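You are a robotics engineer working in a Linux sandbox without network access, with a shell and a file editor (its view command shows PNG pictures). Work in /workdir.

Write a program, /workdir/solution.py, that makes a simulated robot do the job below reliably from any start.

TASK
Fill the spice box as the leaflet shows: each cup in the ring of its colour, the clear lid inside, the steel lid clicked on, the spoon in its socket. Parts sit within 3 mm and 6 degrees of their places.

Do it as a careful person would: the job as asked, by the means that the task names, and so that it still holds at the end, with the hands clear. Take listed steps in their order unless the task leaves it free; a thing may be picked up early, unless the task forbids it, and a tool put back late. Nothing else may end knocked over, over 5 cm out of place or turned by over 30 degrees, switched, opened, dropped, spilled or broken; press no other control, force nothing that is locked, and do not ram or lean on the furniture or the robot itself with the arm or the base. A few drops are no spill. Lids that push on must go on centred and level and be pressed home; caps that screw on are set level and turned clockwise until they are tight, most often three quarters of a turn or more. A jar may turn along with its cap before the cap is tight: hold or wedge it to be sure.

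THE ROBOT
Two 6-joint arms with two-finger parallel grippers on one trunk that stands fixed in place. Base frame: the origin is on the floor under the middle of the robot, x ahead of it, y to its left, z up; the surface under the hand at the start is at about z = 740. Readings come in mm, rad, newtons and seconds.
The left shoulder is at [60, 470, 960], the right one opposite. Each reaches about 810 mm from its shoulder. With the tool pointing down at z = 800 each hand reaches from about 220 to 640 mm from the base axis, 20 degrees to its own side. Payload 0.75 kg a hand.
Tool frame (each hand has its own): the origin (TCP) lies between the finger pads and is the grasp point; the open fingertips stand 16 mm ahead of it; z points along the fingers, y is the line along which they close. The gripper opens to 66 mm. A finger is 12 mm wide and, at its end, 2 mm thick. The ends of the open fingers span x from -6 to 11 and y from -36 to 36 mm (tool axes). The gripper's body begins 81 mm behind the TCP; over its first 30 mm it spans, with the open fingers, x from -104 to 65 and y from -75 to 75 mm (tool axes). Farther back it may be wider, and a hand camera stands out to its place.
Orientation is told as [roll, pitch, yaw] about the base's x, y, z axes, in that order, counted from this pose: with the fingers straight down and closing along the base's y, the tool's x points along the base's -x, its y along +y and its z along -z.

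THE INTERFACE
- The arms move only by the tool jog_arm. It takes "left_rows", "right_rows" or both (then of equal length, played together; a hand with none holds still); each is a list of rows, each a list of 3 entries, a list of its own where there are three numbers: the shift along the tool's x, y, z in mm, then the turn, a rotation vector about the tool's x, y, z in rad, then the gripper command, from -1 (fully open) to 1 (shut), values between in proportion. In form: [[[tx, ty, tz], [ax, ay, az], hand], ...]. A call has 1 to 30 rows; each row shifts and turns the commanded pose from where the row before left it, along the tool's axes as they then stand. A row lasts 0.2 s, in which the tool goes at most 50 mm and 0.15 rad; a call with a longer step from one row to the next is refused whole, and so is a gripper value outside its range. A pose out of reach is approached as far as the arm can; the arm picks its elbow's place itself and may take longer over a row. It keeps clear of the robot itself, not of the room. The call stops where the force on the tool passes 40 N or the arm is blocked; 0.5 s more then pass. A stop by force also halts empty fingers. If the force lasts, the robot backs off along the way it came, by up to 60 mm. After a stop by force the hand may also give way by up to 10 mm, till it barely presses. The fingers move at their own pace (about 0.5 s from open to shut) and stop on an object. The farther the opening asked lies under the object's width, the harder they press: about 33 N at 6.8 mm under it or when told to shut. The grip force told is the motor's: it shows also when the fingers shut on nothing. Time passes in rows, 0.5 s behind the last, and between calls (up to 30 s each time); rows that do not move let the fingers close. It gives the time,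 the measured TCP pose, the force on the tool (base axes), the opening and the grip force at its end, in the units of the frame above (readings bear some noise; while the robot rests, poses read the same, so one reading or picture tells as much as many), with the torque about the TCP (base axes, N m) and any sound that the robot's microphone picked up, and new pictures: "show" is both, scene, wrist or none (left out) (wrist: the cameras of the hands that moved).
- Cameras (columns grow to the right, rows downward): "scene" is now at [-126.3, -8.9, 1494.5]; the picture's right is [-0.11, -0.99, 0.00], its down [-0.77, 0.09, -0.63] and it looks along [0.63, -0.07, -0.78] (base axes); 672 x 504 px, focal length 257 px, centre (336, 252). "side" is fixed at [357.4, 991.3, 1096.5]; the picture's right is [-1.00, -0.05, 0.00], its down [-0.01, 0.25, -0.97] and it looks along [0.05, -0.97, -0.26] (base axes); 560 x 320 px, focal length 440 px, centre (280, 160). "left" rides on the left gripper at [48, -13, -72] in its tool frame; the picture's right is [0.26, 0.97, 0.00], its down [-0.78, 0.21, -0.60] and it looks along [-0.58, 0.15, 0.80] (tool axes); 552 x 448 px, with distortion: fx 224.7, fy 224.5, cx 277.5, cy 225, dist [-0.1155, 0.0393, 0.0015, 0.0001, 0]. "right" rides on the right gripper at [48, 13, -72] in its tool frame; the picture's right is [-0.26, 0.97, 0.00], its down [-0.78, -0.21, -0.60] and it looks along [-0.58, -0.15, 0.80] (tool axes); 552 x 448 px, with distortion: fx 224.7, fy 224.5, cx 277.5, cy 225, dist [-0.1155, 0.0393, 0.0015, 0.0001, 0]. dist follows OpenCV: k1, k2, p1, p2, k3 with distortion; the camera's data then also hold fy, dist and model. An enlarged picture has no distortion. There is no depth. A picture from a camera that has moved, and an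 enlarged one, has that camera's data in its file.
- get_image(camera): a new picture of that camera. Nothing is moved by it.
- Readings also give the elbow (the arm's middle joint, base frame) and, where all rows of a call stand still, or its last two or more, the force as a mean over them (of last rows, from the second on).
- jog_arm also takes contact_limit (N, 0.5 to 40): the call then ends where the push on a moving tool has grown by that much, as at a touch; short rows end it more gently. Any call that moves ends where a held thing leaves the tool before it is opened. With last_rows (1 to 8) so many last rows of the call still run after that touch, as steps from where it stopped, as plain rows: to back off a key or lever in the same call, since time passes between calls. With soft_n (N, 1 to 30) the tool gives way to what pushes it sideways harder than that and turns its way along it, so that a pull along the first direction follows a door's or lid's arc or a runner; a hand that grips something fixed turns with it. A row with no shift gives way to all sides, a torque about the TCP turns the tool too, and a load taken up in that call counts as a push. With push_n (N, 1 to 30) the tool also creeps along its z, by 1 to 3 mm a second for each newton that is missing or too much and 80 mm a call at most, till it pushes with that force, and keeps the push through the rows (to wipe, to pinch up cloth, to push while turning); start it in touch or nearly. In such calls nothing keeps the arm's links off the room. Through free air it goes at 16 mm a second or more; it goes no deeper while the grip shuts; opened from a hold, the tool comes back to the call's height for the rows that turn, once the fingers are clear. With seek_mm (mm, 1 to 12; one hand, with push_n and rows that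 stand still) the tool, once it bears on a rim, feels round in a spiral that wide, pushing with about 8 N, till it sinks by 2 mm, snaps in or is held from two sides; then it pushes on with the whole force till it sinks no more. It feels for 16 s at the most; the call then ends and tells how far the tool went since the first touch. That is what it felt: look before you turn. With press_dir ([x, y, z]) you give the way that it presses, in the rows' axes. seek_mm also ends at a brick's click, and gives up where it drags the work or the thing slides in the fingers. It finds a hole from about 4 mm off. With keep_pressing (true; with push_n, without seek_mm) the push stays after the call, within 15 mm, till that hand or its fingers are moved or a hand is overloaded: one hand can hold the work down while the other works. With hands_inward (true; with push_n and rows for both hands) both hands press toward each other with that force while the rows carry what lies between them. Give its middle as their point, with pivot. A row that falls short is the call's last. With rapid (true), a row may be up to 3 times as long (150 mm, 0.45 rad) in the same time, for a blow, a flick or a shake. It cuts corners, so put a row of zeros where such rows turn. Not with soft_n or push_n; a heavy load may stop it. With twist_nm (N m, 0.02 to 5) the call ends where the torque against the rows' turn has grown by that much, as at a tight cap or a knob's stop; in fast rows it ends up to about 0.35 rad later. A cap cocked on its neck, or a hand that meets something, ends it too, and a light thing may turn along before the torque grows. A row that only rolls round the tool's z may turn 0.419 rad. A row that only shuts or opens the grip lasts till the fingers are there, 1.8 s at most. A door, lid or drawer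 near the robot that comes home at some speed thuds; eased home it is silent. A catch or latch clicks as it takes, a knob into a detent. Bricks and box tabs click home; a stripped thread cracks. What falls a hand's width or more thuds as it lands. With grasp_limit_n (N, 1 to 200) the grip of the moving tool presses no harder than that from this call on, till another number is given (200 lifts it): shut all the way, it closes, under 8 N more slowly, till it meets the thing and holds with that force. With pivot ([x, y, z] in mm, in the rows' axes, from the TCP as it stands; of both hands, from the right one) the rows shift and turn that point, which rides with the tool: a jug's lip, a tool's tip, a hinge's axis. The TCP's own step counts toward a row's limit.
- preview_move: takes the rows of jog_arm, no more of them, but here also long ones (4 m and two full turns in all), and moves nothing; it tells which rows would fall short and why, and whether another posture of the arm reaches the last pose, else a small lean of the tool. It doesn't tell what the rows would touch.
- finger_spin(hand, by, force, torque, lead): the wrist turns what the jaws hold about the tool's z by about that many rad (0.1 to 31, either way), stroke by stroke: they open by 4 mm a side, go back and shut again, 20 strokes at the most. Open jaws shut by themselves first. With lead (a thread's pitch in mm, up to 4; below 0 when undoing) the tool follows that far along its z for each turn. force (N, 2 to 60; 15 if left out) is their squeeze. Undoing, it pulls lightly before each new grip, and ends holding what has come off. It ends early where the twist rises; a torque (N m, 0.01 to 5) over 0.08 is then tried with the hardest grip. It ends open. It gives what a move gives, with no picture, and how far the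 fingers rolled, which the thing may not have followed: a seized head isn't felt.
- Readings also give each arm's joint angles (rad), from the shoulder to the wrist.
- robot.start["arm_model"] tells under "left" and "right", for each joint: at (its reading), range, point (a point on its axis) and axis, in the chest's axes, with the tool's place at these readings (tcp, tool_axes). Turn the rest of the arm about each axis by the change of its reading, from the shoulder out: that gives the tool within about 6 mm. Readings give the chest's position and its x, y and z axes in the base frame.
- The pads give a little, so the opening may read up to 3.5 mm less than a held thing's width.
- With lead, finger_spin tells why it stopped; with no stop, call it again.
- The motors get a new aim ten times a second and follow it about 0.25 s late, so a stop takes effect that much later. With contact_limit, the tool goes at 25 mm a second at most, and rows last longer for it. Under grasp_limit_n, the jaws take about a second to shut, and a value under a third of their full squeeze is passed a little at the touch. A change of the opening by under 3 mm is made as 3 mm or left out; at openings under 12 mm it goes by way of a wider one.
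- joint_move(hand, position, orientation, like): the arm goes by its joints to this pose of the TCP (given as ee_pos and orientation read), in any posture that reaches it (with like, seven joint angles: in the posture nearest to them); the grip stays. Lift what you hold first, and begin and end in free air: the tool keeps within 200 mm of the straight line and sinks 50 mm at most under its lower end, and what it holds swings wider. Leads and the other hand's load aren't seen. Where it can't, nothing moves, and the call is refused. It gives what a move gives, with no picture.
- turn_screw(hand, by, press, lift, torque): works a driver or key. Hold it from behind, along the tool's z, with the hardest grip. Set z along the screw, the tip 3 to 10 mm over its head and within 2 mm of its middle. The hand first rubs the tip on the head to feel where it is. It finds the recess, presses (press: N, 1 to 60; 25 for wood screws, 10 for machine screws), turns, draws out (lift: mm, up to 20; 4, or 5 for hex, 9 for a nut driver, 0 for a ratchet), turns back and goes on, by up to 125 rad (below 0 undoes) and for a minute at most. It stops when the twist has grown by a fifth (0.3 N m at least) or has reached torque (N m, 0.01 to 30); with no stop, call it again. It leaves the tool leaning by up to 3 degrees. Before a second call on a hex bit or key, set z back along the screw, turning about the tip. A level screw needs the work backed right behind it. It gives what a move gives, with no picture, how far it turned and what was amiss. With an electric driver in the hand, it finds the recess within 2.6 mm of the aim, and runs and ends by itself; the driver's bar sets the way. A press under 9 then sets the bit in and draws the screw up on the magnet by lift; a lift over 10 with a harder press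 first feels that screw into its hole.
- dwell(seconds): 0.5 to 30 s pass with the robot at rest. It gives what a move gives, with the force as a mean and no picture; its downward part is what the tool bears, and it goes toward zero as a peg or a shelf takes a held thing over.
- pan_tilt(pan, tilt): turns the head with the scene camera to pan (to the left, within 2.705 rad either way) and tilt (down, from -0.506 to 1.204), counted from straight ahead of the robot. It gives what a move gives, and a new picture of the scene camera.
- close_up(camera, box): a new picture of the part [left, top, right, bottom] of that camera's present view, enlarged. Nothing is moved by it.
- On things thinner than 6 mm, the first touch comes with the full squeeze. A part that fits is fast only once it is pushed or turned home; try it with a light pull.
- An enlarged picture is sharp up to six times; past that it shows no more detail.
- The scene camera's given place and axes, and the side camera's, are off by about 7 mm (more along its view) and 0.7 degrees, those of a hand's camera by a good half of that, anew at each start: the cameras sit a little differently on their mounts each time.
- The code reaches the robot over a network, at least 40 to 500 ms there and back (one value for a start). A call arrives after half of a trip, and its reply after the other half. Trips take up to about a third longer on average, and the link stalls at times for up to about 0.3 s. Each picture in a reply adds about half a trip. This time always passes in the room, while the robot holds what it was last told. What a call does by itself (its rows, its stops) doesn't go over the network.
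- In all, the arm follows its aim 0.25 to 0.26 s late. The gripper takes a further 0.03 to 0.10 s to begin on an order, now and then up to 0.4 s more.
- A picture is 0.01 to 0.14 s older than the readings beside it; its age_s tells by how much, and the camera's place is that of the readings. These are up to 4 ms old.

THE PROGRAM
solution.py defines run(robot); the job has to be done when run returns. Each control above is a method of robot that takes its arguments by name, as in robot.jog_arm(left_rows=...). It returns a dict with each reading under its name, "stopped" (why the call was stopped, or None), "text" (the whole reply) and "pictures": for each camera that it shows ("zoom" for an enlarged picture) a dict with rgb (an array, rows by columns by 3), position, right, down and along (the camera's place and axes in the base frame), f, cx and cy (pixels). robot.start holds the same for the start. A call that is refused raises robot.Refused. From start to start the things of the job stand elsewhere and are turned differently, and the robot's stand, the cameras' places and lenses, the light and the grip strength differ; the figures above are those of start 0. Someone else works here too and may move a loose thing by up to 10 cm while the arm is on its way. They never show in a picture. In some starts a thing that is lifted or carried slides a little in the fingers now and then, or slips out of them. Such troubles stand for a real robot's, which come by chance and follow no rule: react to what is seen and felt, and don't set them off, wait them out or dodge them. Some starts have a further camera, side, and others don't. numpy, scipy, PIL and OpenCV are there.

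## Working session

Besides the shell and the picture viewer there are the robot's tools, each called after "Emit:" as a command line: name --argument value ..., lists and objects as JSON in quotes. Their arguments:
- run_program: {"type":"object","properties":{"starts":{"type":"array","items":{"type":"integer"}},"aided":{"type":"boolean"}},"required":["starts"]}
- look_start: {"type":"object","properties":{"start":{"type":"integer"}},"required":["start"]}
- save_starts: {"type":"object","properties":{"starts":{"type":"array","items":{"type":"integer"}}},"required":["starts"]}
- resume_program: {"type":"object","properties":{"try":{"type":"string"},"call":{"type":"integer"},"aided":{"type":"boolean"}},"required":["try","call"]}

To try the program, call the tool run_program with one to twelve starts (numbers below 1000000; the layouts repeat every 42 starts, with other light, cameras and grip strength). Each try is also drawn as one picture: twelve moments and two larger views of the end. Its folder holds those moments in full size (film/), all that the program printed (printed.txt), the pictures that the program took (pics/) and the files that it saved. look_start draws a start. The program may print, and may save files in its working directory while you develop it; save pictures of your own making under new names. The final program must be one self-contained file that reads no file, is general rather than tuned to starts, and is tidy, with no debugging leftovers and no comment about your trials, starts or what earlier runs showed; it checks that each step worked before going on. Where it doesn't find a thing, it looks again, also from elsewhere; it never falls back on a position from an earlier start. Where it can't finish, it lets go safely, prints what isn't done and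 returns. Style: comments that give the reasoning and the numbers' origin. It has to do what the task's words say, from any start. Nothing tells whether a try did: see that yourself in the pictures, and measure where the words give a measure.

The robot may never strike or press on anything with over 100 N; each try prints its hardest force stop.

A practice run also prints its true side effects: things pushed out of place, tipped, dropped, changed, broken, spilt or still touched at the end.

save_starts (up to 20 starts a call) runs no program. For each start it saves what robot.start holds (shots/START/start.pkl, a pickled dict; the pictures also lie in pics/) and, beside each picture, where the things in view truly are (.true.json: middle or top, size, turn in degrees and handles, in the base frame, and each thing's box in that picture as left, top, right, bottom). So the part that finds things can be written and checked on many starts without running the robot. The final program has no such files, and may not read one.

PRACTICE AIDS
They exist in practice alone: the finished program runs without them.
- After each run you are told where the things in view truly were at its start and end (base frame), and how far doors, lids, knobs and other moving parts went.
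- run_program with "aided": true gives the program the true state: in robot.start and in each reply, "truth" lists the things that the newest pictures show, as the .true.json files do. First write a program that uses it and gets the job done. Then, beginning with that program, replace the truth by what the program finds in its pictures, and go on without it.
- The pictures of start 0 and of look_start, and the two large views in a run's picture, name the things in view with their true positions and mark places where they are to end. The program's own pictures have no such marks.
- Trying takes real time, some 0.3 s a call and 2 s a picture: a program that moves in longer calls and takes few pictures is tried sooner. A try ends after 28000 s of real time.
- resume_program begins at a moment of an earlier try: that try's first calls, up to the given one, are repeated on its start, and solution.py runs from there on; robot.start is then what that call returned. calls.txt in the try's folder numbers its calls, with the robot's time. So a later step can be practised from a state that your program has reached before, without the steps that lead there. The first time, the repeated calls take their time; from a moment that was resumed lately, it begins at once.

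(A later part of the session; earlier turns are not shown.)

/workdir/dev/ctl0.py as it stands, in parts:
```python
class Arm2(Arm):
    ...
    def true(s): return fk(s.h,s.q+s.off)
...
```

View /workdir/pics/m.png

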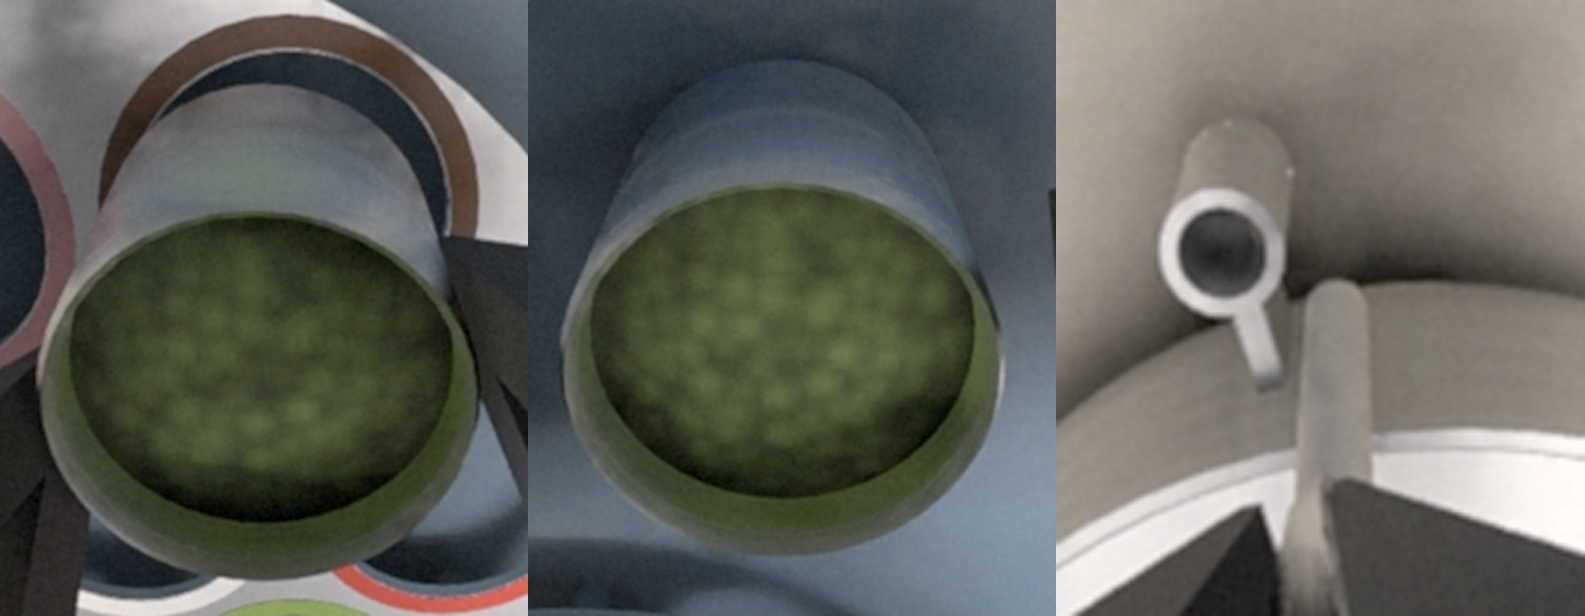

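```bash
cd /workdir; ls; ls dev runs; cat dev/kin0.py dev/ctl0.py dev/vis0.py
```

```text
dev
pics
runs
shots
solution.py
start0
dev:
a1.pkl
a1.py
a2.py
a3.py
a4.py
a5.py
a6.py
a7.py
base0.py
ctl0.py
kin0.py
mont.py
vis0.py

runs:
002_start0
003_start0
004_start0
005_start0
006_start0
007_start0
007_start14
008_start0
008_start1
008_start10
008_start12
008_start13
008_start15
008_start16
008_start3
008_start4
008_start6
008_start7
008_start8
import numpy as np, pickle, time
from scipy.spatial.transform import Rotation as Rot
DOWN=np.diag([-1.,1,-1])
def ori2R(o): return Rot.from_euler('xyz',o).as_matrix()@DOWN
def R2ori(R): return Rot.from_matrix(R@DOWN.T).as_euler('xyz')
def rx(a): c,s=np.cos(a),np.sin(a); return np.array([[1,0,0],[0,c,-s],[0,s,c]])
def ry(a): c,s=np.cos(a),np.sin(a); return np.array([[c,0,s],[0,1,0],[-s,0,c]])
def rz(a): c,s=np.cos(a),np.sin(a); return np.array([[c,-s,0],[s,c,0],[0,0,1]])
def rotvec(R): return Rot.from_matrix(R).as_rotvec()
def rotmat(v): return Rot.from_rotvec(v).as_matrix()
UPPER,FORE,HAND,CRANK=305.94,300.0,199.7,np.arctan2(60,300)
FLANGE=np.array([[0,0,1.],[0,1,0],[-1,0,0]])
SH={'left':np.array([60,470,960.]),'right':np.array([60,-470,960.])}
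QLO=np.array([-3.05,-1.81,0.2,-3.05,-1.83,-3.054]);QHI=np.array([3.05,1.2217,3.1,3.05,2.19,3.054])
def fk(h,q):
    a=q[1]+CRANK; b=q[1]+q[2]-np.pi/2
    w=SH[h]+rz(q[0])@[UPPER*np.sin(a)+FORE*np.cos(b),0,UPPER*np.cos(a)-FORE*np.sin(b)]
    R=rz(q[0])@ry(b)@rx(q[3])@ry(q[4])@rx(q[5])@FLANGE
    return w+HAND*R[:,2],R
def ik(h,p,R):
    w=p-HAND*R[:,2]-SH[h]; r=np.hypot(w[0],w[1]); d=np.hypot(r,w[2])
    if d>=UPPER+FORE-0.01: return None
    q1=np.arctan2(w[1],w[0])
    a=np.arctan2(r,w[2])-np.arccos((UPPER**2+d*d-FORE**2)/(2*UPPER*d))
    b=np.arctan2(UPPER*np.cos(a)-w[2],r-UPPER*np.sin(a))
    M=(rz(q1)@ry(b)).T@R@FLANGE.T
    return np.array([q1,a-CRANK,b+np.pi/2-a+CRANK,np.arctan2(M[1,0],-M[2,0]),np.arccos(np.clip(M[0,0],-1,1)),np.arctan2(M[0,1],M[0,2])])
def tool(yaw,lean=0.): return rz(yaw)@ry(-lean)@DOWN   # lean>0: tip toward +x (away from the camera side)
class Arm:
    def __init__(s,robot,h):
        s.robot,s.h=robot,h; s.read(robot.start); s.cp,s.cR=s.p.copy(),s.R.copy(); s.g=-1; s.log=[]
    def read(s,r):
        s.r=r; s.p=np.array(r[s.h+'_ee_pos']); s.R=ori2R(r[s.h+'_orientation']); s.F=np.array(r[s.h+'_ft_force']); s.w=r[s.h+'_width']
    def jm(s,p,R):
        s.read(s.robot.joint_move(hand=s.h,position=list(map(float,p)),orientation=list(map(float,R2ori(R))))); s.cp,s.cR=np.array(p,float),R
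    def send(s,poses,**k):
        for i in range(0,len(poses),30):
            rows=[]
            for p,R in poses[i:i+30]:
                rows.append([list(map(float,s.cR.T@(p-s.cp))),list(map(float,rotvec(s.cR.T@R))),float(s.g)]); s.cp,s.cR=p,R
            s.read(s.robot.jog_arm(**{s.h+'_rows':rows},**k))
            s.log.append((s.cp,s.cR,s.p,s.R,s.F,s.r[s.h+'_wrist_torque'],s.r[s.h+'_joint angles']))
            if s.r['stopped']: print('STOP',s.r['stopped']); break
        return s.r
    def line(s,p,R=None,step=30,ang=0.12,**k):
        p=np.array(p,float); R=s.cR if R is None else R
        v=rotvec(s.cR.T@R); n=int(max(1,np.ceil(np.linalg.norm(p-s.cp)/step),np.ceil(np.linalg.norm(v)/ang)))
        return s.send([(s.cp+(p-s.cp)*i/n,s.cR@rotmat(v*i/n)) for i in range(1,n+1)],**k)
    def grip(s,w,**k):
        s.g=1-2*w/66; return s.send([(s.cp,s.cR)],**k)
    def __str__(s): return f"t={s.r['t']} p={s.p} o={np.round(R2ori(s.R),3)} cmd={np.round(s.cp,1)} F={s.F} w={s.w} g={s.r[s.h+'_gripper_force']}"
class Arm2(Arm):
    def __init__(s,robot,h,off=np.zeros(6)):
        Arm.__init__(s,robot,h); s.off=np.array(off)
        s.lag=np.array([[0,-15,-5,0,-3,0],[3.5,11,10,3,4,6]]).T*1e-3
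        s.P=np.array([np.diag([a*a,b*b]) for a,b in zip([3,12,8,3,5,3],[2,5,5,2,2,3])])*1e-6
        s.dir=np.zeros(6); s.rec=[]
    @property
    def q(s): return ik(s.h,s.p,s.R)
    def true(s): return fk(s.h,s.q+s.off)
    def go(s,p,R,step=25,ang=0.1,hold=1,learn=True,**k):
        p=np.array(p,float); p0,R0=s.true(); v=rotvec(R0.T@R); q0=s.q
        n=int(max(1,np.ceil(np.linalg.norm(p-p0)/step),np.ceil(np.linalg.norm(v)/ang)))
        poses=[]; qp=q0; d=np.zeros(6)
        for i in range(1,n+1):
            q=ik(s.h,p0+(p-p0)*i/n,R0@rotmat(v*i/n))-s.off
            d=np.clip(d+(q-qp)/0.0005,-1,1); qp=q
            poses.append(fk(s.h,q+s.lag[:,0]+d*s.lag[:,1]))
        s.send(poses+poses[-1:]*hold,**k)
        qc=ik(s.h,s.cp,s.cR); q1=s.q
        s.rec.append((q0,q,q1,qc,d,s.lag.copy(),n))
        if learn:
            far=np.linalg.norm(p-p0)/100+np.linalg.norm(v)
            for j in range(6):
                s.P[j]+=np.diag([1,0.3])*([1,4,4,1.5,2,1.5][j]*1e-3)**2*(far+0.02)
                if abs(d[j])<0.99: continue
                H=np.array([1,d[j]]); e=qc[j]-q1[j]-H@s.lag[j]
                K=s.P[j]@H/(H@s.P[j]@H+0.0006**2); s.lag[j]+=K*e; s.P[j]-=np.outer(K,H@s.P[j])
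        return s.true()[0]-p
    def settle(s,p,R,tol=0.4,n=6,**k):
        E=[]
        for i in range(n):
            e=s.go(p,R,**k); E.append(np.round(e,1))
            if np.linalg.norm(e[:2])<tol and abs(e[2])<2*tol: break
        print(s.h[0],'settle',*E)
import cv2, numpy as np
from kin0 import *
class View:
    def __init__(s,pic):
        s.rgb=pic['rgb']; s.p=np.array(pic['position'],float)
        u,_,vt=np.linalg.svd(np.array([pic['right'],pic['down'],pic['along']],float).T); s.R=u@vt
        s.f=np.array([pic['f'],pic.get('fy',pic['f'])]); s.c=np.array([pic['cx'],pic['cy']])-0.5; s.dist=pic.get('dist')
        s.img=cv2.GaussianBlur(np.sqrt(s.rgb.astype(np.float32)/255+0.01),(0,0),0.7)
    def pix(s,X):
        z=np.maximum(X[...,2],1); x=X[...,0]/z; y=X[...,1]/z
        if s.dist is not None:
            k1,k2,p1,p2,k3=s.dist; r=x*x+y*y; g=1+r*(k1+r*(k2+r*k3))
            x,y=x*g+2*p1*x*y+p2*(r+2*x*x),y*g+p1*(r+2*y*y)+2*p2*x*y
        return np.stack([x,y],-1)*s.f+s.c
    def proj(s,P): return s.pix((P-s.p)@s.R)
    def sample(s,uv,img=None):
        img=s.img if img is None else img; sh=uv.shape[:-1]; m=uv.reshape(sh[0],-1,2).astype(np.float32)
        return cv2.remap(img,m,None,cv2.INTER_LINEAR,borderMode=cv2.BORDER_REPLICATE).reshape(sh+img.shape[2:])
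def circle(c,r,n):
    a=np.arange(n)*2*np.pi/n; d=np.c_[np.cos(a),np.sin(a),0*a]
    return np.c_[np.array(c)+r*d,np.c_[-d[:,1],d[:,0],0*a]]
def find_edges(v,uv,nrm,hw):
    t=np.arange(-hw-1,hw+1.01,0.5); tg=np.c_[-nrm[:,1],nrm[:,0]]
    pr=sum(v.sample(uv[:,None]+k*tg[:,None]+t[None,:,None]*nrm[:,None]) for k in(-1,0,1))/3
    g=np.linalg.norm(pr[:,2:]-pr[:,:-2],axis=2); t=t[1:-1]
    pk=(g[:,1:-1]>=g[:,2:])&(g[:,1:-1]>g[:,:-2])
    sc=np.where(pk,np.sqrt(g[:,1:-1])*np.exp(-0.5*(t[1:-1]/hw)**2*2),0); j=sc.argmax(1)+1; i=np.arange(len(uv))
    a,b,c=g[i,j-1],g[i,j],g[i,j+1]; off=t[j]+0.5*np.clip(0.5*(a-c)/np.minimum(a-2*b+c,-1e-9),-1,1)
    H,W=v.rgb.shape[:2]; ok=(sc.max(1)>0)&(b>0.012)&(uv[:,0]>2)&(uv[:,0]<W-3)&(uv[:,1]>2)&(uv[:,1]<H-3)
    return off,np.where(ok,np.minimum(b/0.04,1),0)
def fit(v,model,x,sig,hws=(8,5,3,2,2),mask=None):
    """model(x)-> Nx6 in camera frame"""
    x0=x.copy(); x=x.copy()
    for hw in hws:
        M=model(x); uv=v.pix(M[:,:3]); tg=v.pix(M[:,:3]+0.1*M[:,3:])-uv; tg/=np.linalg.norm(tg,axis=1)[:,None]+1e-12; nrm=np.c_[tg[:,1],-tg[:,0]]
        off,w=find_edges(v,uv,nrm,hw); q=uv+off[:,None]*nrm
        if mask is not None: w=w*(v.sample(uv[:,None],mask)[:,0]<0.5)
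        for it in range(4):
            res=lambda x:((v.pix(model(x)[:,:3])-q)*nrm).sum(1)
            r=res(x); J=np.stack([(res(x+np.eye(len(x))[k]*sig[k]*1e-3)-r)/1e-3 for k in range(len(x))],1)
            ww=w/(1+(r/(hw*0.25))**2)**2
            x=x-sig*np.linalg.solve(J.T@(J*ww[:,None])+np.eye(len(x)),J.T@(ww*r)+(x-x0)/sig)
    return x,(w*(abs(r)<0.7)).sum()/max(1,(w>0).sum()),r,w
def draw(v,M,name=None,sc=1,im=None,col=(0,255,0)):
    if im is None: im=cv2.resize(v.rgb[...,::-1],None,fx=sc,fy=sc,interpolation=cv2.INTER_CUBIC)
    for u in v.pix(M[:,:3]):
        if abs(u).max()<5000: cv2.circle(im,tuple(int(round(k)) for k in (u+0.5)*sc-0.5),0 if sc<2 else 1,col,-1)
    if name: cv2.imwrite(name,im)
    return im
def xf(M,R,p): return np.c_[M[:,:3]@R.T+p,M[:,3:]@R.T]
```

```bash
cd /workdir; python3 -c "
import pickle, cv2, numpy as np
ims=[]
for s in (1,6,7,15):
    d=pickle.load(open(f'runs/008_start{s}/data.pkl','rb'))
    im=d['R']['rgb']; print(s, im.shape, d['R']['f'])
    ims.append(im)
    for t in d['truthR']:
        if 'cup' in t['name']: print('  ',{k:v for k,v in t.items() if k in ('name','middle','top','size','turn','tilt')})
h=min(i.shape[0] for i in ims); w=min(i.shape[1] for i in ims)
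M=np.vstack([np.hstack([ims[0][:h,:w],ims[1][:h,:w]]),np.hstack([ims[2][:h,:w],ims[3][:h,:w]])])
cv2.imwrite('dev/m.png',M[:,:,::-1])
"
```

```text
1 (504, 672, 3) 679.8
   {'name': 'cup holder', 'size': [166.0, 165.0, 20.0], 'tilt': 7}
   {'name': 'salt cup', 'size': [42.0, 42.0, 43.0], 'tilt': 0}
   {'name': 'turmeric cup', 'size': [42.0, 42.0, 43.0], 'tilt': 0}
   {'name': 'mustard seed cup', 'size': [42.0, 42.0, 43.0], 'tilt': 0}
   {'name': 'fennel cup', 'size': [42.0, 42.0, 43.0], 'tilt': 0}
   {'name': 'chilli powder cup', 'size': [42.0, 42.0, 43.0], 'tilt': 0}
   {'name': 'cumin cup', 'size': [42.0, 42.0, 43.0], 'tilt': 23}
   {'name': 'rock salt cup', 'size': [42.0, 42.0, 43.0], 'tilt': 0}
6 (504, 672, 3) 679.7
   {'name': 'cup holder', 'size': [166.0, 165.0, 20.0], 'tilt': 0}
   {'name': 'salt cup', 'size': [42.0, 42.0, 43.0], 'tilt': 0}
   {'name': 'turmeric cup', 'size': [42.0, 42.0, 43.0], 'tilt': 0}
   {'name': 'mustard seed cup', 'size': [42.0, 42.0, 43.0], 'tilt': 0}
   {'name': 'fennel cup', 'size': [42.0, 42.0, 43.0], 'tilt': 0}
   {'name': 'chilli powder cup', 'size': [42.0, 42.0, 43.0], 'tilt': 57}
   {'name': 'cumin cup', 'size': [42.0, 42.0, 43.0], 'tilt': 0}
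   {'name': 'rock salt cup', 'size': [42.0, 42.0, 43.0], 'tilt': 0}
7 (504, 672, 3) 679.6
   {'name': 'cup holder', 'size': [166.0, 165.0, 20.0], 'tilt': 5}
   {'name': 'salt cup', 'size': [42.0, 42.0, 43.0], 'tilt': 0}
   {'name': 'turmeric cup', 'size': [42.0, 42.0, 43.0], 'tilt': 0}
   {'name': 'mustard seed cup', 'size': [42.0, 42.0, 43.0], 'tilt': 0}
   {'name': 'fennel cup', 'size': [42.0, 42.0, 43.0], 'tilt': 0}
   {'name': 'chilli powder cup', 'size': [42.0, 42.0, 43.0], 'tilt': 0}
   {'name': 'cumin cup', 'size': [42.0, 42.0, 43.0], 'tilt': 20}
   {'name': 'rock salt cup', 'size': [42.0, 42.0, 43.0], 'tilt': 0}
15 (504, 672, 3) 679.8
   {'name': 'cup holder', 'size': [166.0, 165.0, 20.0], 'tilt': 5}
   {'name': 'salt cup', 'size': [42.0, 42.0, 43.0], 'tilt': 0}
   {'name': 'turmeric cup', 'size': [42.0, 42.0, 43.0], 'tilt': 90}
   {'name': 'mustard seed cup', 'size': [42.0, 42.0, 43.0], 'tilt': 0}
   {'name': 'fennel cup', 'size': [42.0, 42.0, 43.0], 'tilt': 0}
   {'name': 'chilli powder cup', 'size': [42.0, 42.0, 43.0], 'tilt': 0}
   {'name': 'cumin cup', 'size': [42.0, 42.0, 43.0], 'tilt': 0}
   {'name': 'rock salt cup', 'size': [42.0, 42.0, 43.0], 'tilt': 0}
```

View /workdir/dev/m.png

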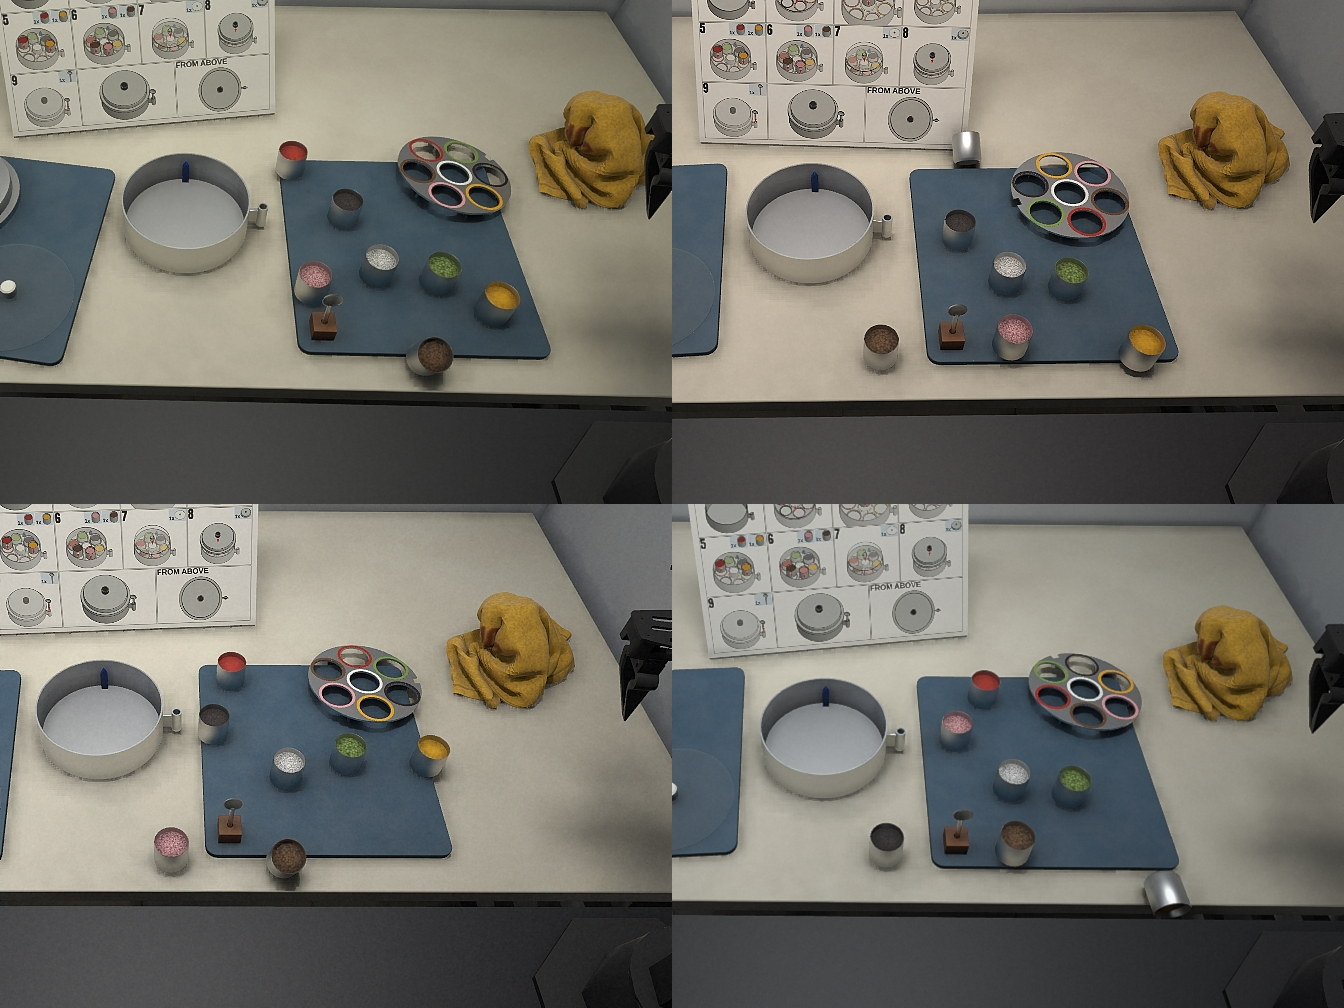

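```bash
cd /workdir; cat shots/0/pics/*scene*.true.json | python3 -c "
import json,sys
d=json.load(sys.stdin)
for t in (d if isinstance(d,list) else d['things']): print(t)
"; ls shots/0/pics
```

```text
{'name': 'spice box', 'centre': [490.0, 18.0, 768.0], 'size': [200.0, 174.0, 56.0], 'yaw': -90.0, 'tilt': 0, 'foot_top_z': [740.0, 796.0], 'box': [282, 222, 338, 268]}
{'name': 'cup holder', 'centre': [533.0, -332.0, 759.0], 'size': [166.0, 165.0, 20.0], 'yaw': -87.0, 'tilt': 0, 'foot_top_z': [749.0, 769.0], 'box': [379, 213, 423, 245]}
{'name': 'salt cup', 'centre': [401.0, -227.0, 770.0], 'size': [42.0, 42.0, 43.0], 'yaw': -87.0, 'tilt': 0, 'foot_top_z': [749.0, 792.0], 'box': [375, 249, 389, 265]}
{'name': 'turmeric cup', 'centre': [309.0, -391.0, 770.0], 'size': [42.0, 42.0, 43.0], 'yaw': -176.0, 'tilt': 0, 'foot_top_z': [749.0, 792.0], 'box': [429, 266, 445, 283]}
{'name': 'mustard seed cup', 'centre': [480.0, -190.0, 770.0], 'size': [42.0, 42.0, 43.0], 'yaw': 95.0, 'tilt': 0, 'foot_top_z': [749.0, 792.0], 'box': [361, 233, 374, 248]}
{'name': 'fennel cup', 'centre': [394.0, -304.0, 770.0], 'size': [42.0, 42.0, 43.0], 'yaw': -87.0, 'tilt': 0, 'foot_top_z': [749.0, 792.0], 'box': [397, 248, 411, 264]}
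{'name': 'chilli powder cup', 'centre': [562.0, -145.0, 770.0], 'size': [42.0, 42.0, 43.0], 'yaw': -87.0, 'tilt': 0, 'foot_top_z': [749.0, 792.0], 'box': [346, 218, 358, 233]}
{'name': 'cumin cup', 'centre': [390.0, -135.0, 770.0], 'size': [42.0, 42.0, 43.0], 'yaw': -38.0, 'tilt': 0, 'foot_top_z': [749.0, 792.0], 'box': [350, 253, 363, 270]}
{'name': 'rock salt cup', 'centre': [300.0, -35.0, 761.0], 'size': [42.0, 42.0, 43.0], 'yaw': -112.0, 'tilt': 0, 'foot_top_z': [740.0, 783.0], 'box': [323, 279, 336, 297]}
{'name': 'clear inner lid', 'centre': [373.0, 235.0, 759.0], 'size': [166.0, 166.0, 21.0], 'yaw': -83.0, 'tilt': 0, 'foot_top_z': [749.0, 770.0], 'box': [223, 259, 273, 301]}
{'name': 'spice spoon', 'centre': [312.0, -151.0, 791.0], 'size': [24.0, 6.0, 83.0], 'yaw': -87.0, 'tilt': 0, 'foot_top_z': [749.0, 832.0], 'box': [363, 270, 370, 281]}
{'name': 'spice box lid', 'centre': [505.0, 378.0, 774.0], 'size': [182.0, 182.0, 50.0], 'yaw': -83.0, 'tilt': 0, 'foot_top_z': [749.0, 798.0], 'box': [185, 231, 238, 273]}
{'name': 'spice board', 'centre': [453.0, -270.0, 755.0], 'size': [310.0, 330.0, 31.0], 'yaw': -87.0, 'tilt': 0, 'foot_top_z': [740.0, 771.0], 'box': [341, 214, 446, 293]}
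{'name': 'lid board', 'centre': [442.0, 310.0, 744.0], 'size': [310.0, 330.0, 9.0], 'yaw': -83.0, 'tilt': 0, 'foot_top_z': [740.0, 749.0], 'box': [176, 226, 277, 317]}
000_left.json
000_left.png
000_left.true.json
000_right.json
000_right.png
000_right.true.json
000_scene.json
000_scene.png
000_scene.true.json
000_side.json
000_side.png
000_side.true.json
```

```bash
cd /workdir; cat > dev/lay.py <<'E'
import json,glob,numpy as np
def truth(s):
    T={}
    for f in sorted(glob.glob(f'/workdir/shots/{s}/pics/*.true.json')):
        d=json.load(open(f))
        for t in (d if isinstance(d,list) else d['things']): T[t['name']]=t
    return T
if __name__=='__main__':
  R=np.array([60,-470]);L=np.array([60,470])
  for s in range(20):
    T=truth(s); c=lambda n:np.array(T[n]['centre'][:2]); d=lambda p,S:int(np.linalg.norm(p-S))
    sb,lb=c('spice board'),c('lid board'); w=np.array([sb[0]-165-35+85,sb[1]+155+118])
    cups=[n for n in T if n.endswith(' cup')]
    print(s,'box',c('spice box'),T['spice box']['yaw'],'sb',sb,T['spice board']['yaw'],'lb',lb,T['lid board']['yaw'],'gap',lb[1]-sb[1]-310,'work R/L',d(w,R),d(w,L),'hold',d(c('cup holder'),R),T['cup holder']['yaw'],'cupmax',max(d(c(n),R) for n in cups),'lids',d(c('clear inner lid'),L),d(c('spice box lid'),L),T['clear inner lid']['tilt'],T['spice box lid']['tilt'],'spoon',T['spice spoon']['yaw'])
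E
python3 dev/lay.py
```

```text
0 box [490.  18.] -90.0 sb [ 453. -270.] -87.0 lb [442. 310.] -83.0 gap 270.0 work R/L 548 543 hold 492 -87.0 cupmax 598 lids 391 454 0 0 spoon -87.0
1 box [490. -32.] -90.0 sb [ 450. -315.] -90.0 lb [445. 260.] -98.0 gap 265.0 work R/L 508 581 hold 520 -146.0 cupmax 607 lids 398 489 0 0 spoon -90.0
2 box [536. -31.] -85.0 sb [ 500. -315.] -90.0 lb [478. 265.] -87.0 gap 270.0 work R/L 537 606 hold 578 178.0 cupmax 643 lids 439 505 0 0 spoon -90.0
3 box [490. -32.] -90.0 sb [ 450. -333.] -93.0 lb [442. 250.] -92.0 gap 273.0 work R/L 493 597 hold 495 -49.0 cupmax 576 lids 413 482 0 0 spoon -93.0
4 box [540.  68.] -90.0 sb [ 500. -215.] -90.0 lb [506. 356.] -86.0 gap 261.0 work R/L 620 524 hold 563 -93.0 cupmax 693 lids 415 514 0 0 spoon -90.0
5 box [473.  74.] -89.0 sb [ 450. -215.] -90.0 lb [433. 349.] -91.0 gap 254.0 work R/L 595 495 hold 545 169.0 cupmax 668 lids 347 449 0 0 spoon -90.0
6 box [495.  24.] -93.0 sb [ 450. -265.] -90.0 lb [459. 314.] -87.0 gap 269.0 work R/L 551 537 hold 502 12.0 cupmax 639 lids 396 475 0 0 spoon -90.0
7 box [490.  68.] -90.0 sb [ 450. -215.] -90.0 lb [430. 356.] -87.0 gap 261.0 work R/L 595 495 hold 531 -176.0 cupmax 633 lids 348 439 0 0 spoon -90.0
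8 box [490.  18.] -90.0 sb [ 450. -265.] -90.0 lb [456. 306.] -84.0 gap 261.0 work R/L 551 537 hold 530 -159.0 cupmax 640 lids 403 469 0 0 spoon -90.0
9 box [502.  16.] -92.0 sb [ 450. -265.] -90.0 lb [450. 295.] -91.0 gap 250.0 work R/L 551 537 hold 519 -73.0 cupmax 593 lids 392 476 0 0 spoon -90.0
10 box [484.  30.] -91.0 sb [ 438. -267.] -87.0 lb [443. 319.] -91.0 gap 276.0 work R/L 543 533 hold 495 84.0 cupmax 587 lids 372 463 0 0 spoon -87.0
11 box [490.  18.] -90.0 sb [ 459. -270.] -92.0 lb [433. 297.] -89.0 gap 257.0 work R/L 551 546 hold 491 -92.0 cupmax 582 lids 380 455 0 0 spoon -92.0
12 box [540.  18.] -90.0 sb [ 500. -265.] -90.0 lb [506. 297.] -92.0 gap 252.0 work R/L 578 564 hold 537 -176.0 cupmax 655 lids 436 529 0 0 spoon -90.0
13 box [498. -78.] -96.0 sb [ 439. -368.] -90.0 lb [460. 217.] -94.0 gap 275.0 work R/L 458 623 hold 457 -90.0 cupmax 547 lids 446 513 0 0 spoon -90.0
14 box [503.  27.] -88.0 sb [ 450. -265.] -90.0 lb [454. 307.] -88.0 gap 262.0 work R/L 551 537 hold 531 -92.0 cupmax 618 lids 394 472 0 0 spoon -90.0
15 box [476.  16.] -91.0 sb [ 450. -265.] -90.0 lb [457. 301.] -86.0 gap 256.0 work R/L 551 537 hold 524 -69.0 cupmax 570 lids 403 474 0 0 spoon -90.0
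16 box [590.  18.] -90.0 sb [ 545. -264.] -90.0 lb [557. 308.] -96.0 gap 262.0 work R/L 605 591 hold 586 86.0 cupmax 682 lids 466 583 0 0 spoon -90.0
17 box [475.  72.] -86.0 sb [ 449. -220.] -89.0 lb [437. 370.] -94.0 gap 280.0 work R/L 590 498 hold 521 108.0 cupmax 599 lids 334 453 0 0 spoon -89.0
18 box [490.  18.] -90.0 sb [ 454. -280.] -87.0 lb [436. 293.] -89.0 gap 263.0 work R/L 540 552 hold 509 -27.0 cupmax 624 lids 387 459 0 0 spoon -87.0
19 box [490. -82.] -90.0 sb [ 451. -385.] -93.0 lb [442. 211.] -94.0 gap 286.0 work R/L 452 644 hold 464 -93.0 cupmax 511 lids 437 499 0 0 spoon -93.0
```

```bash
cd /workdir; python3 -c "
import pickle,cv2,numpy as np
for r in ('005_start0','006_start0','007_start0'):
    d=pickle.load(open(f'runs/{r}/data.pkl','rb'))
    print(r,type(d), list(d.keys()) if isinstance(d,dict) else len(d))
    D=d['D'] if isinstance(d,dict) and 'D' in d else d
    if isinstance(D,list): print([(i,e['tag'],e['h'][0],int(e['pic']['f']),e['w']) for i,e in enumerate(D) if isinstance(e,dict) and e['tag'] not in('holder',)])
d=pickle.load(open('shots/0/start.pkl','rb')); print({k:(v if k not in('pictures','arm_model','text') else '..') for k,v in d.items()}); print({k:v for k,v in d['pictures']['right'].items() if k!='rgb'})
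"; ls runs/006_start0 runs/006_start0/pics | tr '\n' ' ' | cut -c1-1500; cat runs/006_start0/calls.txt | tail -5
```

```text
005_start0 <class 'tuple'> 3
006_start0 <class 'tuple'> 3
007_start0 <class 'tuple'> 3
{'stopped': None, 'text': '..', 't': 0.0, 'left_ee_pos': [276.1, 86.1, 1060.0], 'left_orientation': [0.019, 0.01, -0.003], 'left_ft_force': [-0.8, -0.3, 0.4], 'left_wrist_torque': [0.0, -0.04, 0.0], 'left_width': 66.0, 'left_gripper_force': 0.1, 'left_joint angles': [1.058, 0.304, 0.0, 1.162, 0.0, 1.698, 1.054], 'left_elbow': [131.9, 341.9, 1228.0], 'right_ee_pos': [374.8, -182.5, 983.9], 'right_orientation': [-0.014, 0.016, 0.005], 'right_ft_force': [0.7, -0.2, 0.7], 'right_wrist_torque': [-0.01, -0.01, -0.04], 'right_width': 66.0, 'right_gripper_force': 0.1, 'right_joint angles': [0.74, 0.262, 0.0, 1.48, 0.0, 1.422, 0.735], 'right_elbow': [160.0, -378.9, 1233.9], 'chest position': [-0.1, 0.0, 960.0], 'chest axes': [[1.0, 0.0, 0.0], [0.0, 1.0, 0.0], [0.0, 0.0, 1.0]], 'head pan, tilt': [-0.11, 0.89], 'pictures': '..', 'arm_model': '..'}
{'position': array([ 327.6, -169.3, 1057.9]), 'right': array([ 0.2519,  0.9676, -0.0189]), 'down': array([ 0.7866, -0.1934,  0.5864]), 'along': array([ 0.5638, -0.1625, -0.8098]), 'f': 224.7, 'cx': 277.5, 'cy': 225.0, 'fy': 224.5, 'dist': array([-1.155e-01,  3.930e-02,  1.500e-03,  1.000e-04,  0.000e+00]), 'model': 'radial', 'age_s': 0.036}
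runs/006_start0: calls.txt data.pkl film film.png pics printed.txt solution.py  runs/006_start0/pics: 000_left.json 000_left.png 000_right.json 000_right.png 000_scene.json 000_scene.png 000_side.json 000_side.png 006_right.json 006_right.png 007_zoom.json 007_zoom.png 008_left.json 008_left.png 009_zoom.json 009_zoom.png 012_right.json 012_right.png 013_zoom.json 013_zoom.png 014_left.json 014_left.png 015_zoom.json 015_zoom.png 019_right.json 019_right.png 020_zoom.json 020_zoom.png 021_left.json 021_left.png 022_zoom.json 022_zoom.png 025_right.json 025_right.png 026_zoom.json 026_zoom.png 027_left.json 027_left.png 028_zoom.json 028_zoom.png 037_zoom.json 037_zoom.png 045_zoom.json 045_zoom.png 053_zoom.json 053_zoom.png 055_zoom.json 055_zoom.png 064_zoom.json 064_zoom.png 072_right.json 072_right.png 079_zoom.json 079_zoom.png 080_right.json 080_right.png 086_zoom.json 086_zoom.png 093_zoom.json 093_zoom.png 110_right.json 110_right.png 112_right.json 112_right.png 121_right.json 121_right.png 122_zoom.json 122_zoom.png 135_zoom.json 135_zoom.png 141_zoom.json 141_zoom.png 143_zoom.json 143_zoom.png 151_zoom.json 151_zoom.png 166_zoom.json 166_zoom.png 167_zoom.json 167_zoom.png 177_zoom.json 177_zoom.png 185_left.json 185_left.png 186_zoom.json 186_zoom.png 188_left.json 188_left.png 205_zoom.json 205_zoom.png 215_left.json 215_left.png 216_zoom.json 216_zoom.png 219_side.json 219_side.png 220_zoom.json 220_zoom.png 
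197 204.4 s jog_arm
198 205.4 s jog_arm
199 207.0 s jog_arm
200 208.0 s jog_arm
201 209.7 s jog_arm
```

```bash
cd /workdir; python3 -c "
import pickle,cv2,numpy as np
for r in ('005_start0','006_start0','007_start0'):
    d=pickle.load(open(f'runs/{r}/data.pkl','rb'))
    print(r,[type(x) for x in d])
    D=[x for x in d if isinstance(x,list) and len(x) and isinstance(x[0],dict) and 'tag' in x[0]][0]
    print(' '.join(f\"{i}:{e['tag']}/{e['h'][0]}/{int(e['pic']['f'])}/{e['w']}\" for i,e in enumerate(D)))
"; cat dev/mont.py
```

```text
005_start0 [<class 'list'>, <class 'list'>, <class 'list'>]
0:holder/r/224/66.0 1:holder/r/224/66.0 2:holder/r/224/66.0 3:holder/r/224/66.0 4:holder/r/224/66.0 5:holder/r/224/66.0 6:holder/r/224/66.0 7:holder/r/224/66.0 8:holder/r/224/66.0 9:holder/r/224/66.0 10:holder/r/224/66.0 11:holder/r/224/66.0 12:holder/r/224/66.0 13:holder/r/224/66.0 14:holder/r/224/66.0 15:holder/r/224/66.0 16:holder/r/224/66.0 17:holder_back/r/224/66.0 18:holder_back/r/224/66.0 19:holder_back/r/224/66.0 20:holder_back/r/224/66.0 21:holder_back/r/224/66.0 22:holder_back/r/224/66.0 23:holder_zoom/r/420/66.0 24:spoon/r/412/66.0 25:spoon/r/412/66.0 26:box/r/224/66.0 27:box/r/224/66.0 28:box/r/412/66.0 29:spice box lid/l/224/66.0 30:spice box lid/l/224/66.0 31:spice box lid/l/224/66.0 32:clear inner lid/l/224/66.0 33:clear inner lid/l/224/66.0 34:clear inner lid/l/224/66.0 35:box/l/224/66.0
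006_start0 [<class 'list'>, <class 'list'>, <class 'list'>]
0:fing/r/224/66.0 1:fing/r/417/66.0 2:fing/l/224/66.0 3:fing/l/417/66.0 4:fing/r/224/42.0 5:fing/r/417/42.0 6:fing/l/224/42.0 7:fing/l/417/42.0 8:fing/r/224/20.1 9:fing/r/417/20.1 10:fing/l/224/20.1 11:fing/l/417/20.1 12:fing/r/224/0.0 13:fing/r/417/0.0 14:fing/l/224/0.0 15:fing/l/417/0.0 16:cup/r/417/61.8 17:cup/r/417/61.8 18:cup/r/417/61.8 19:cupheld/r/417/40.5 20:cupheld/r/417/40.5 21:cupring/r/224/40.5 22:cupring/r/417/40.5 23:cupring/r/224/40.5 24:cuptilt/r/417/40.5 25:cupheld/r/417/40.5 26:holdergrip/r/224/36.3 27:holdergrip/r/224/12.6 28:holderheld/r/224/0.0 29:spoon/r/417/30.0 30:spoon/r/417/30.0 31:spoonheld/r/417/4.5 32:spoonheld/r/417/4.2 33:socket/r/417/4.2 34:clear inner lid/l/417/50.4 35:clear inner lidheld/l/224/18.9 36:clear inner lidheld/l/417/18.9 37:clear inner lidheld/l/224/18.9 38:spice box lid/l/417/49.8 39:spice box lidheld/l/224/24.9 40:spice box lidheld/l/417/24.9
007_start0 [<class 'list'>, <class 'list'>, <class 'numpy.ndarray'>]
0:g/r/224/13.5 1:h/r/224/12.6 2:h/r/224/12.6 3:h/r/224/12.6 4:h/r/224/12.6 5:h/r/224/12.6
import sys
from PIL import Image, ImageDraw
# usage: mont.py out cols scale files...
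out,cols,sc=sys.argv[1],int(sys.argv[2]),float(sys.argv[3]); fs=sys.argv[4:]
ims=[Image.open(f).convert('RGB') for f in fs]
w=int(max(i.width for i in ims)*sc); h=int(max(i.height for i in ims)*sc)
o=Image.new('RGB',(w*cols,h*((len(ims)+cols-1)//cols)))
for k,im in enumerate(ims):
    im=im.resize((int(im.width*sc),int(im.height*sc)),Image.LANCZOS); ImageDraw.Draw(im).text((3,3),fs[k].split('/')[-1],fill=(255,255,0))
    o.paste(im,((k%cols)*w,(k//cols)*h))
o.save(out)
```

```bash
cd /workdir; python3 -c "
import pickle,cv2,numpy as np
A=pickle.load(open('runs/005_start0/data.pkl','rb'))[0];B=pickle.load(open('runs/006_start0/data.pkl','rb'))[0]
ims=[A[27],A[28],B[17],B[20],B[22],B[33],B[34],B[38],B[39]]
o=np.zeros((448*3,552*3,3),np.uint8)
for k,e in enumerate(ims):
    im=e['pic']['rgb'][:448,:552]; o[k//3*448:k//3*448+im.shape[0],k%3*552:k%3*552+im.shape[1]]=im
cv2.imwrite('dev/m.png',o[:,:,::-1])
"
```

```text
(no output)
```

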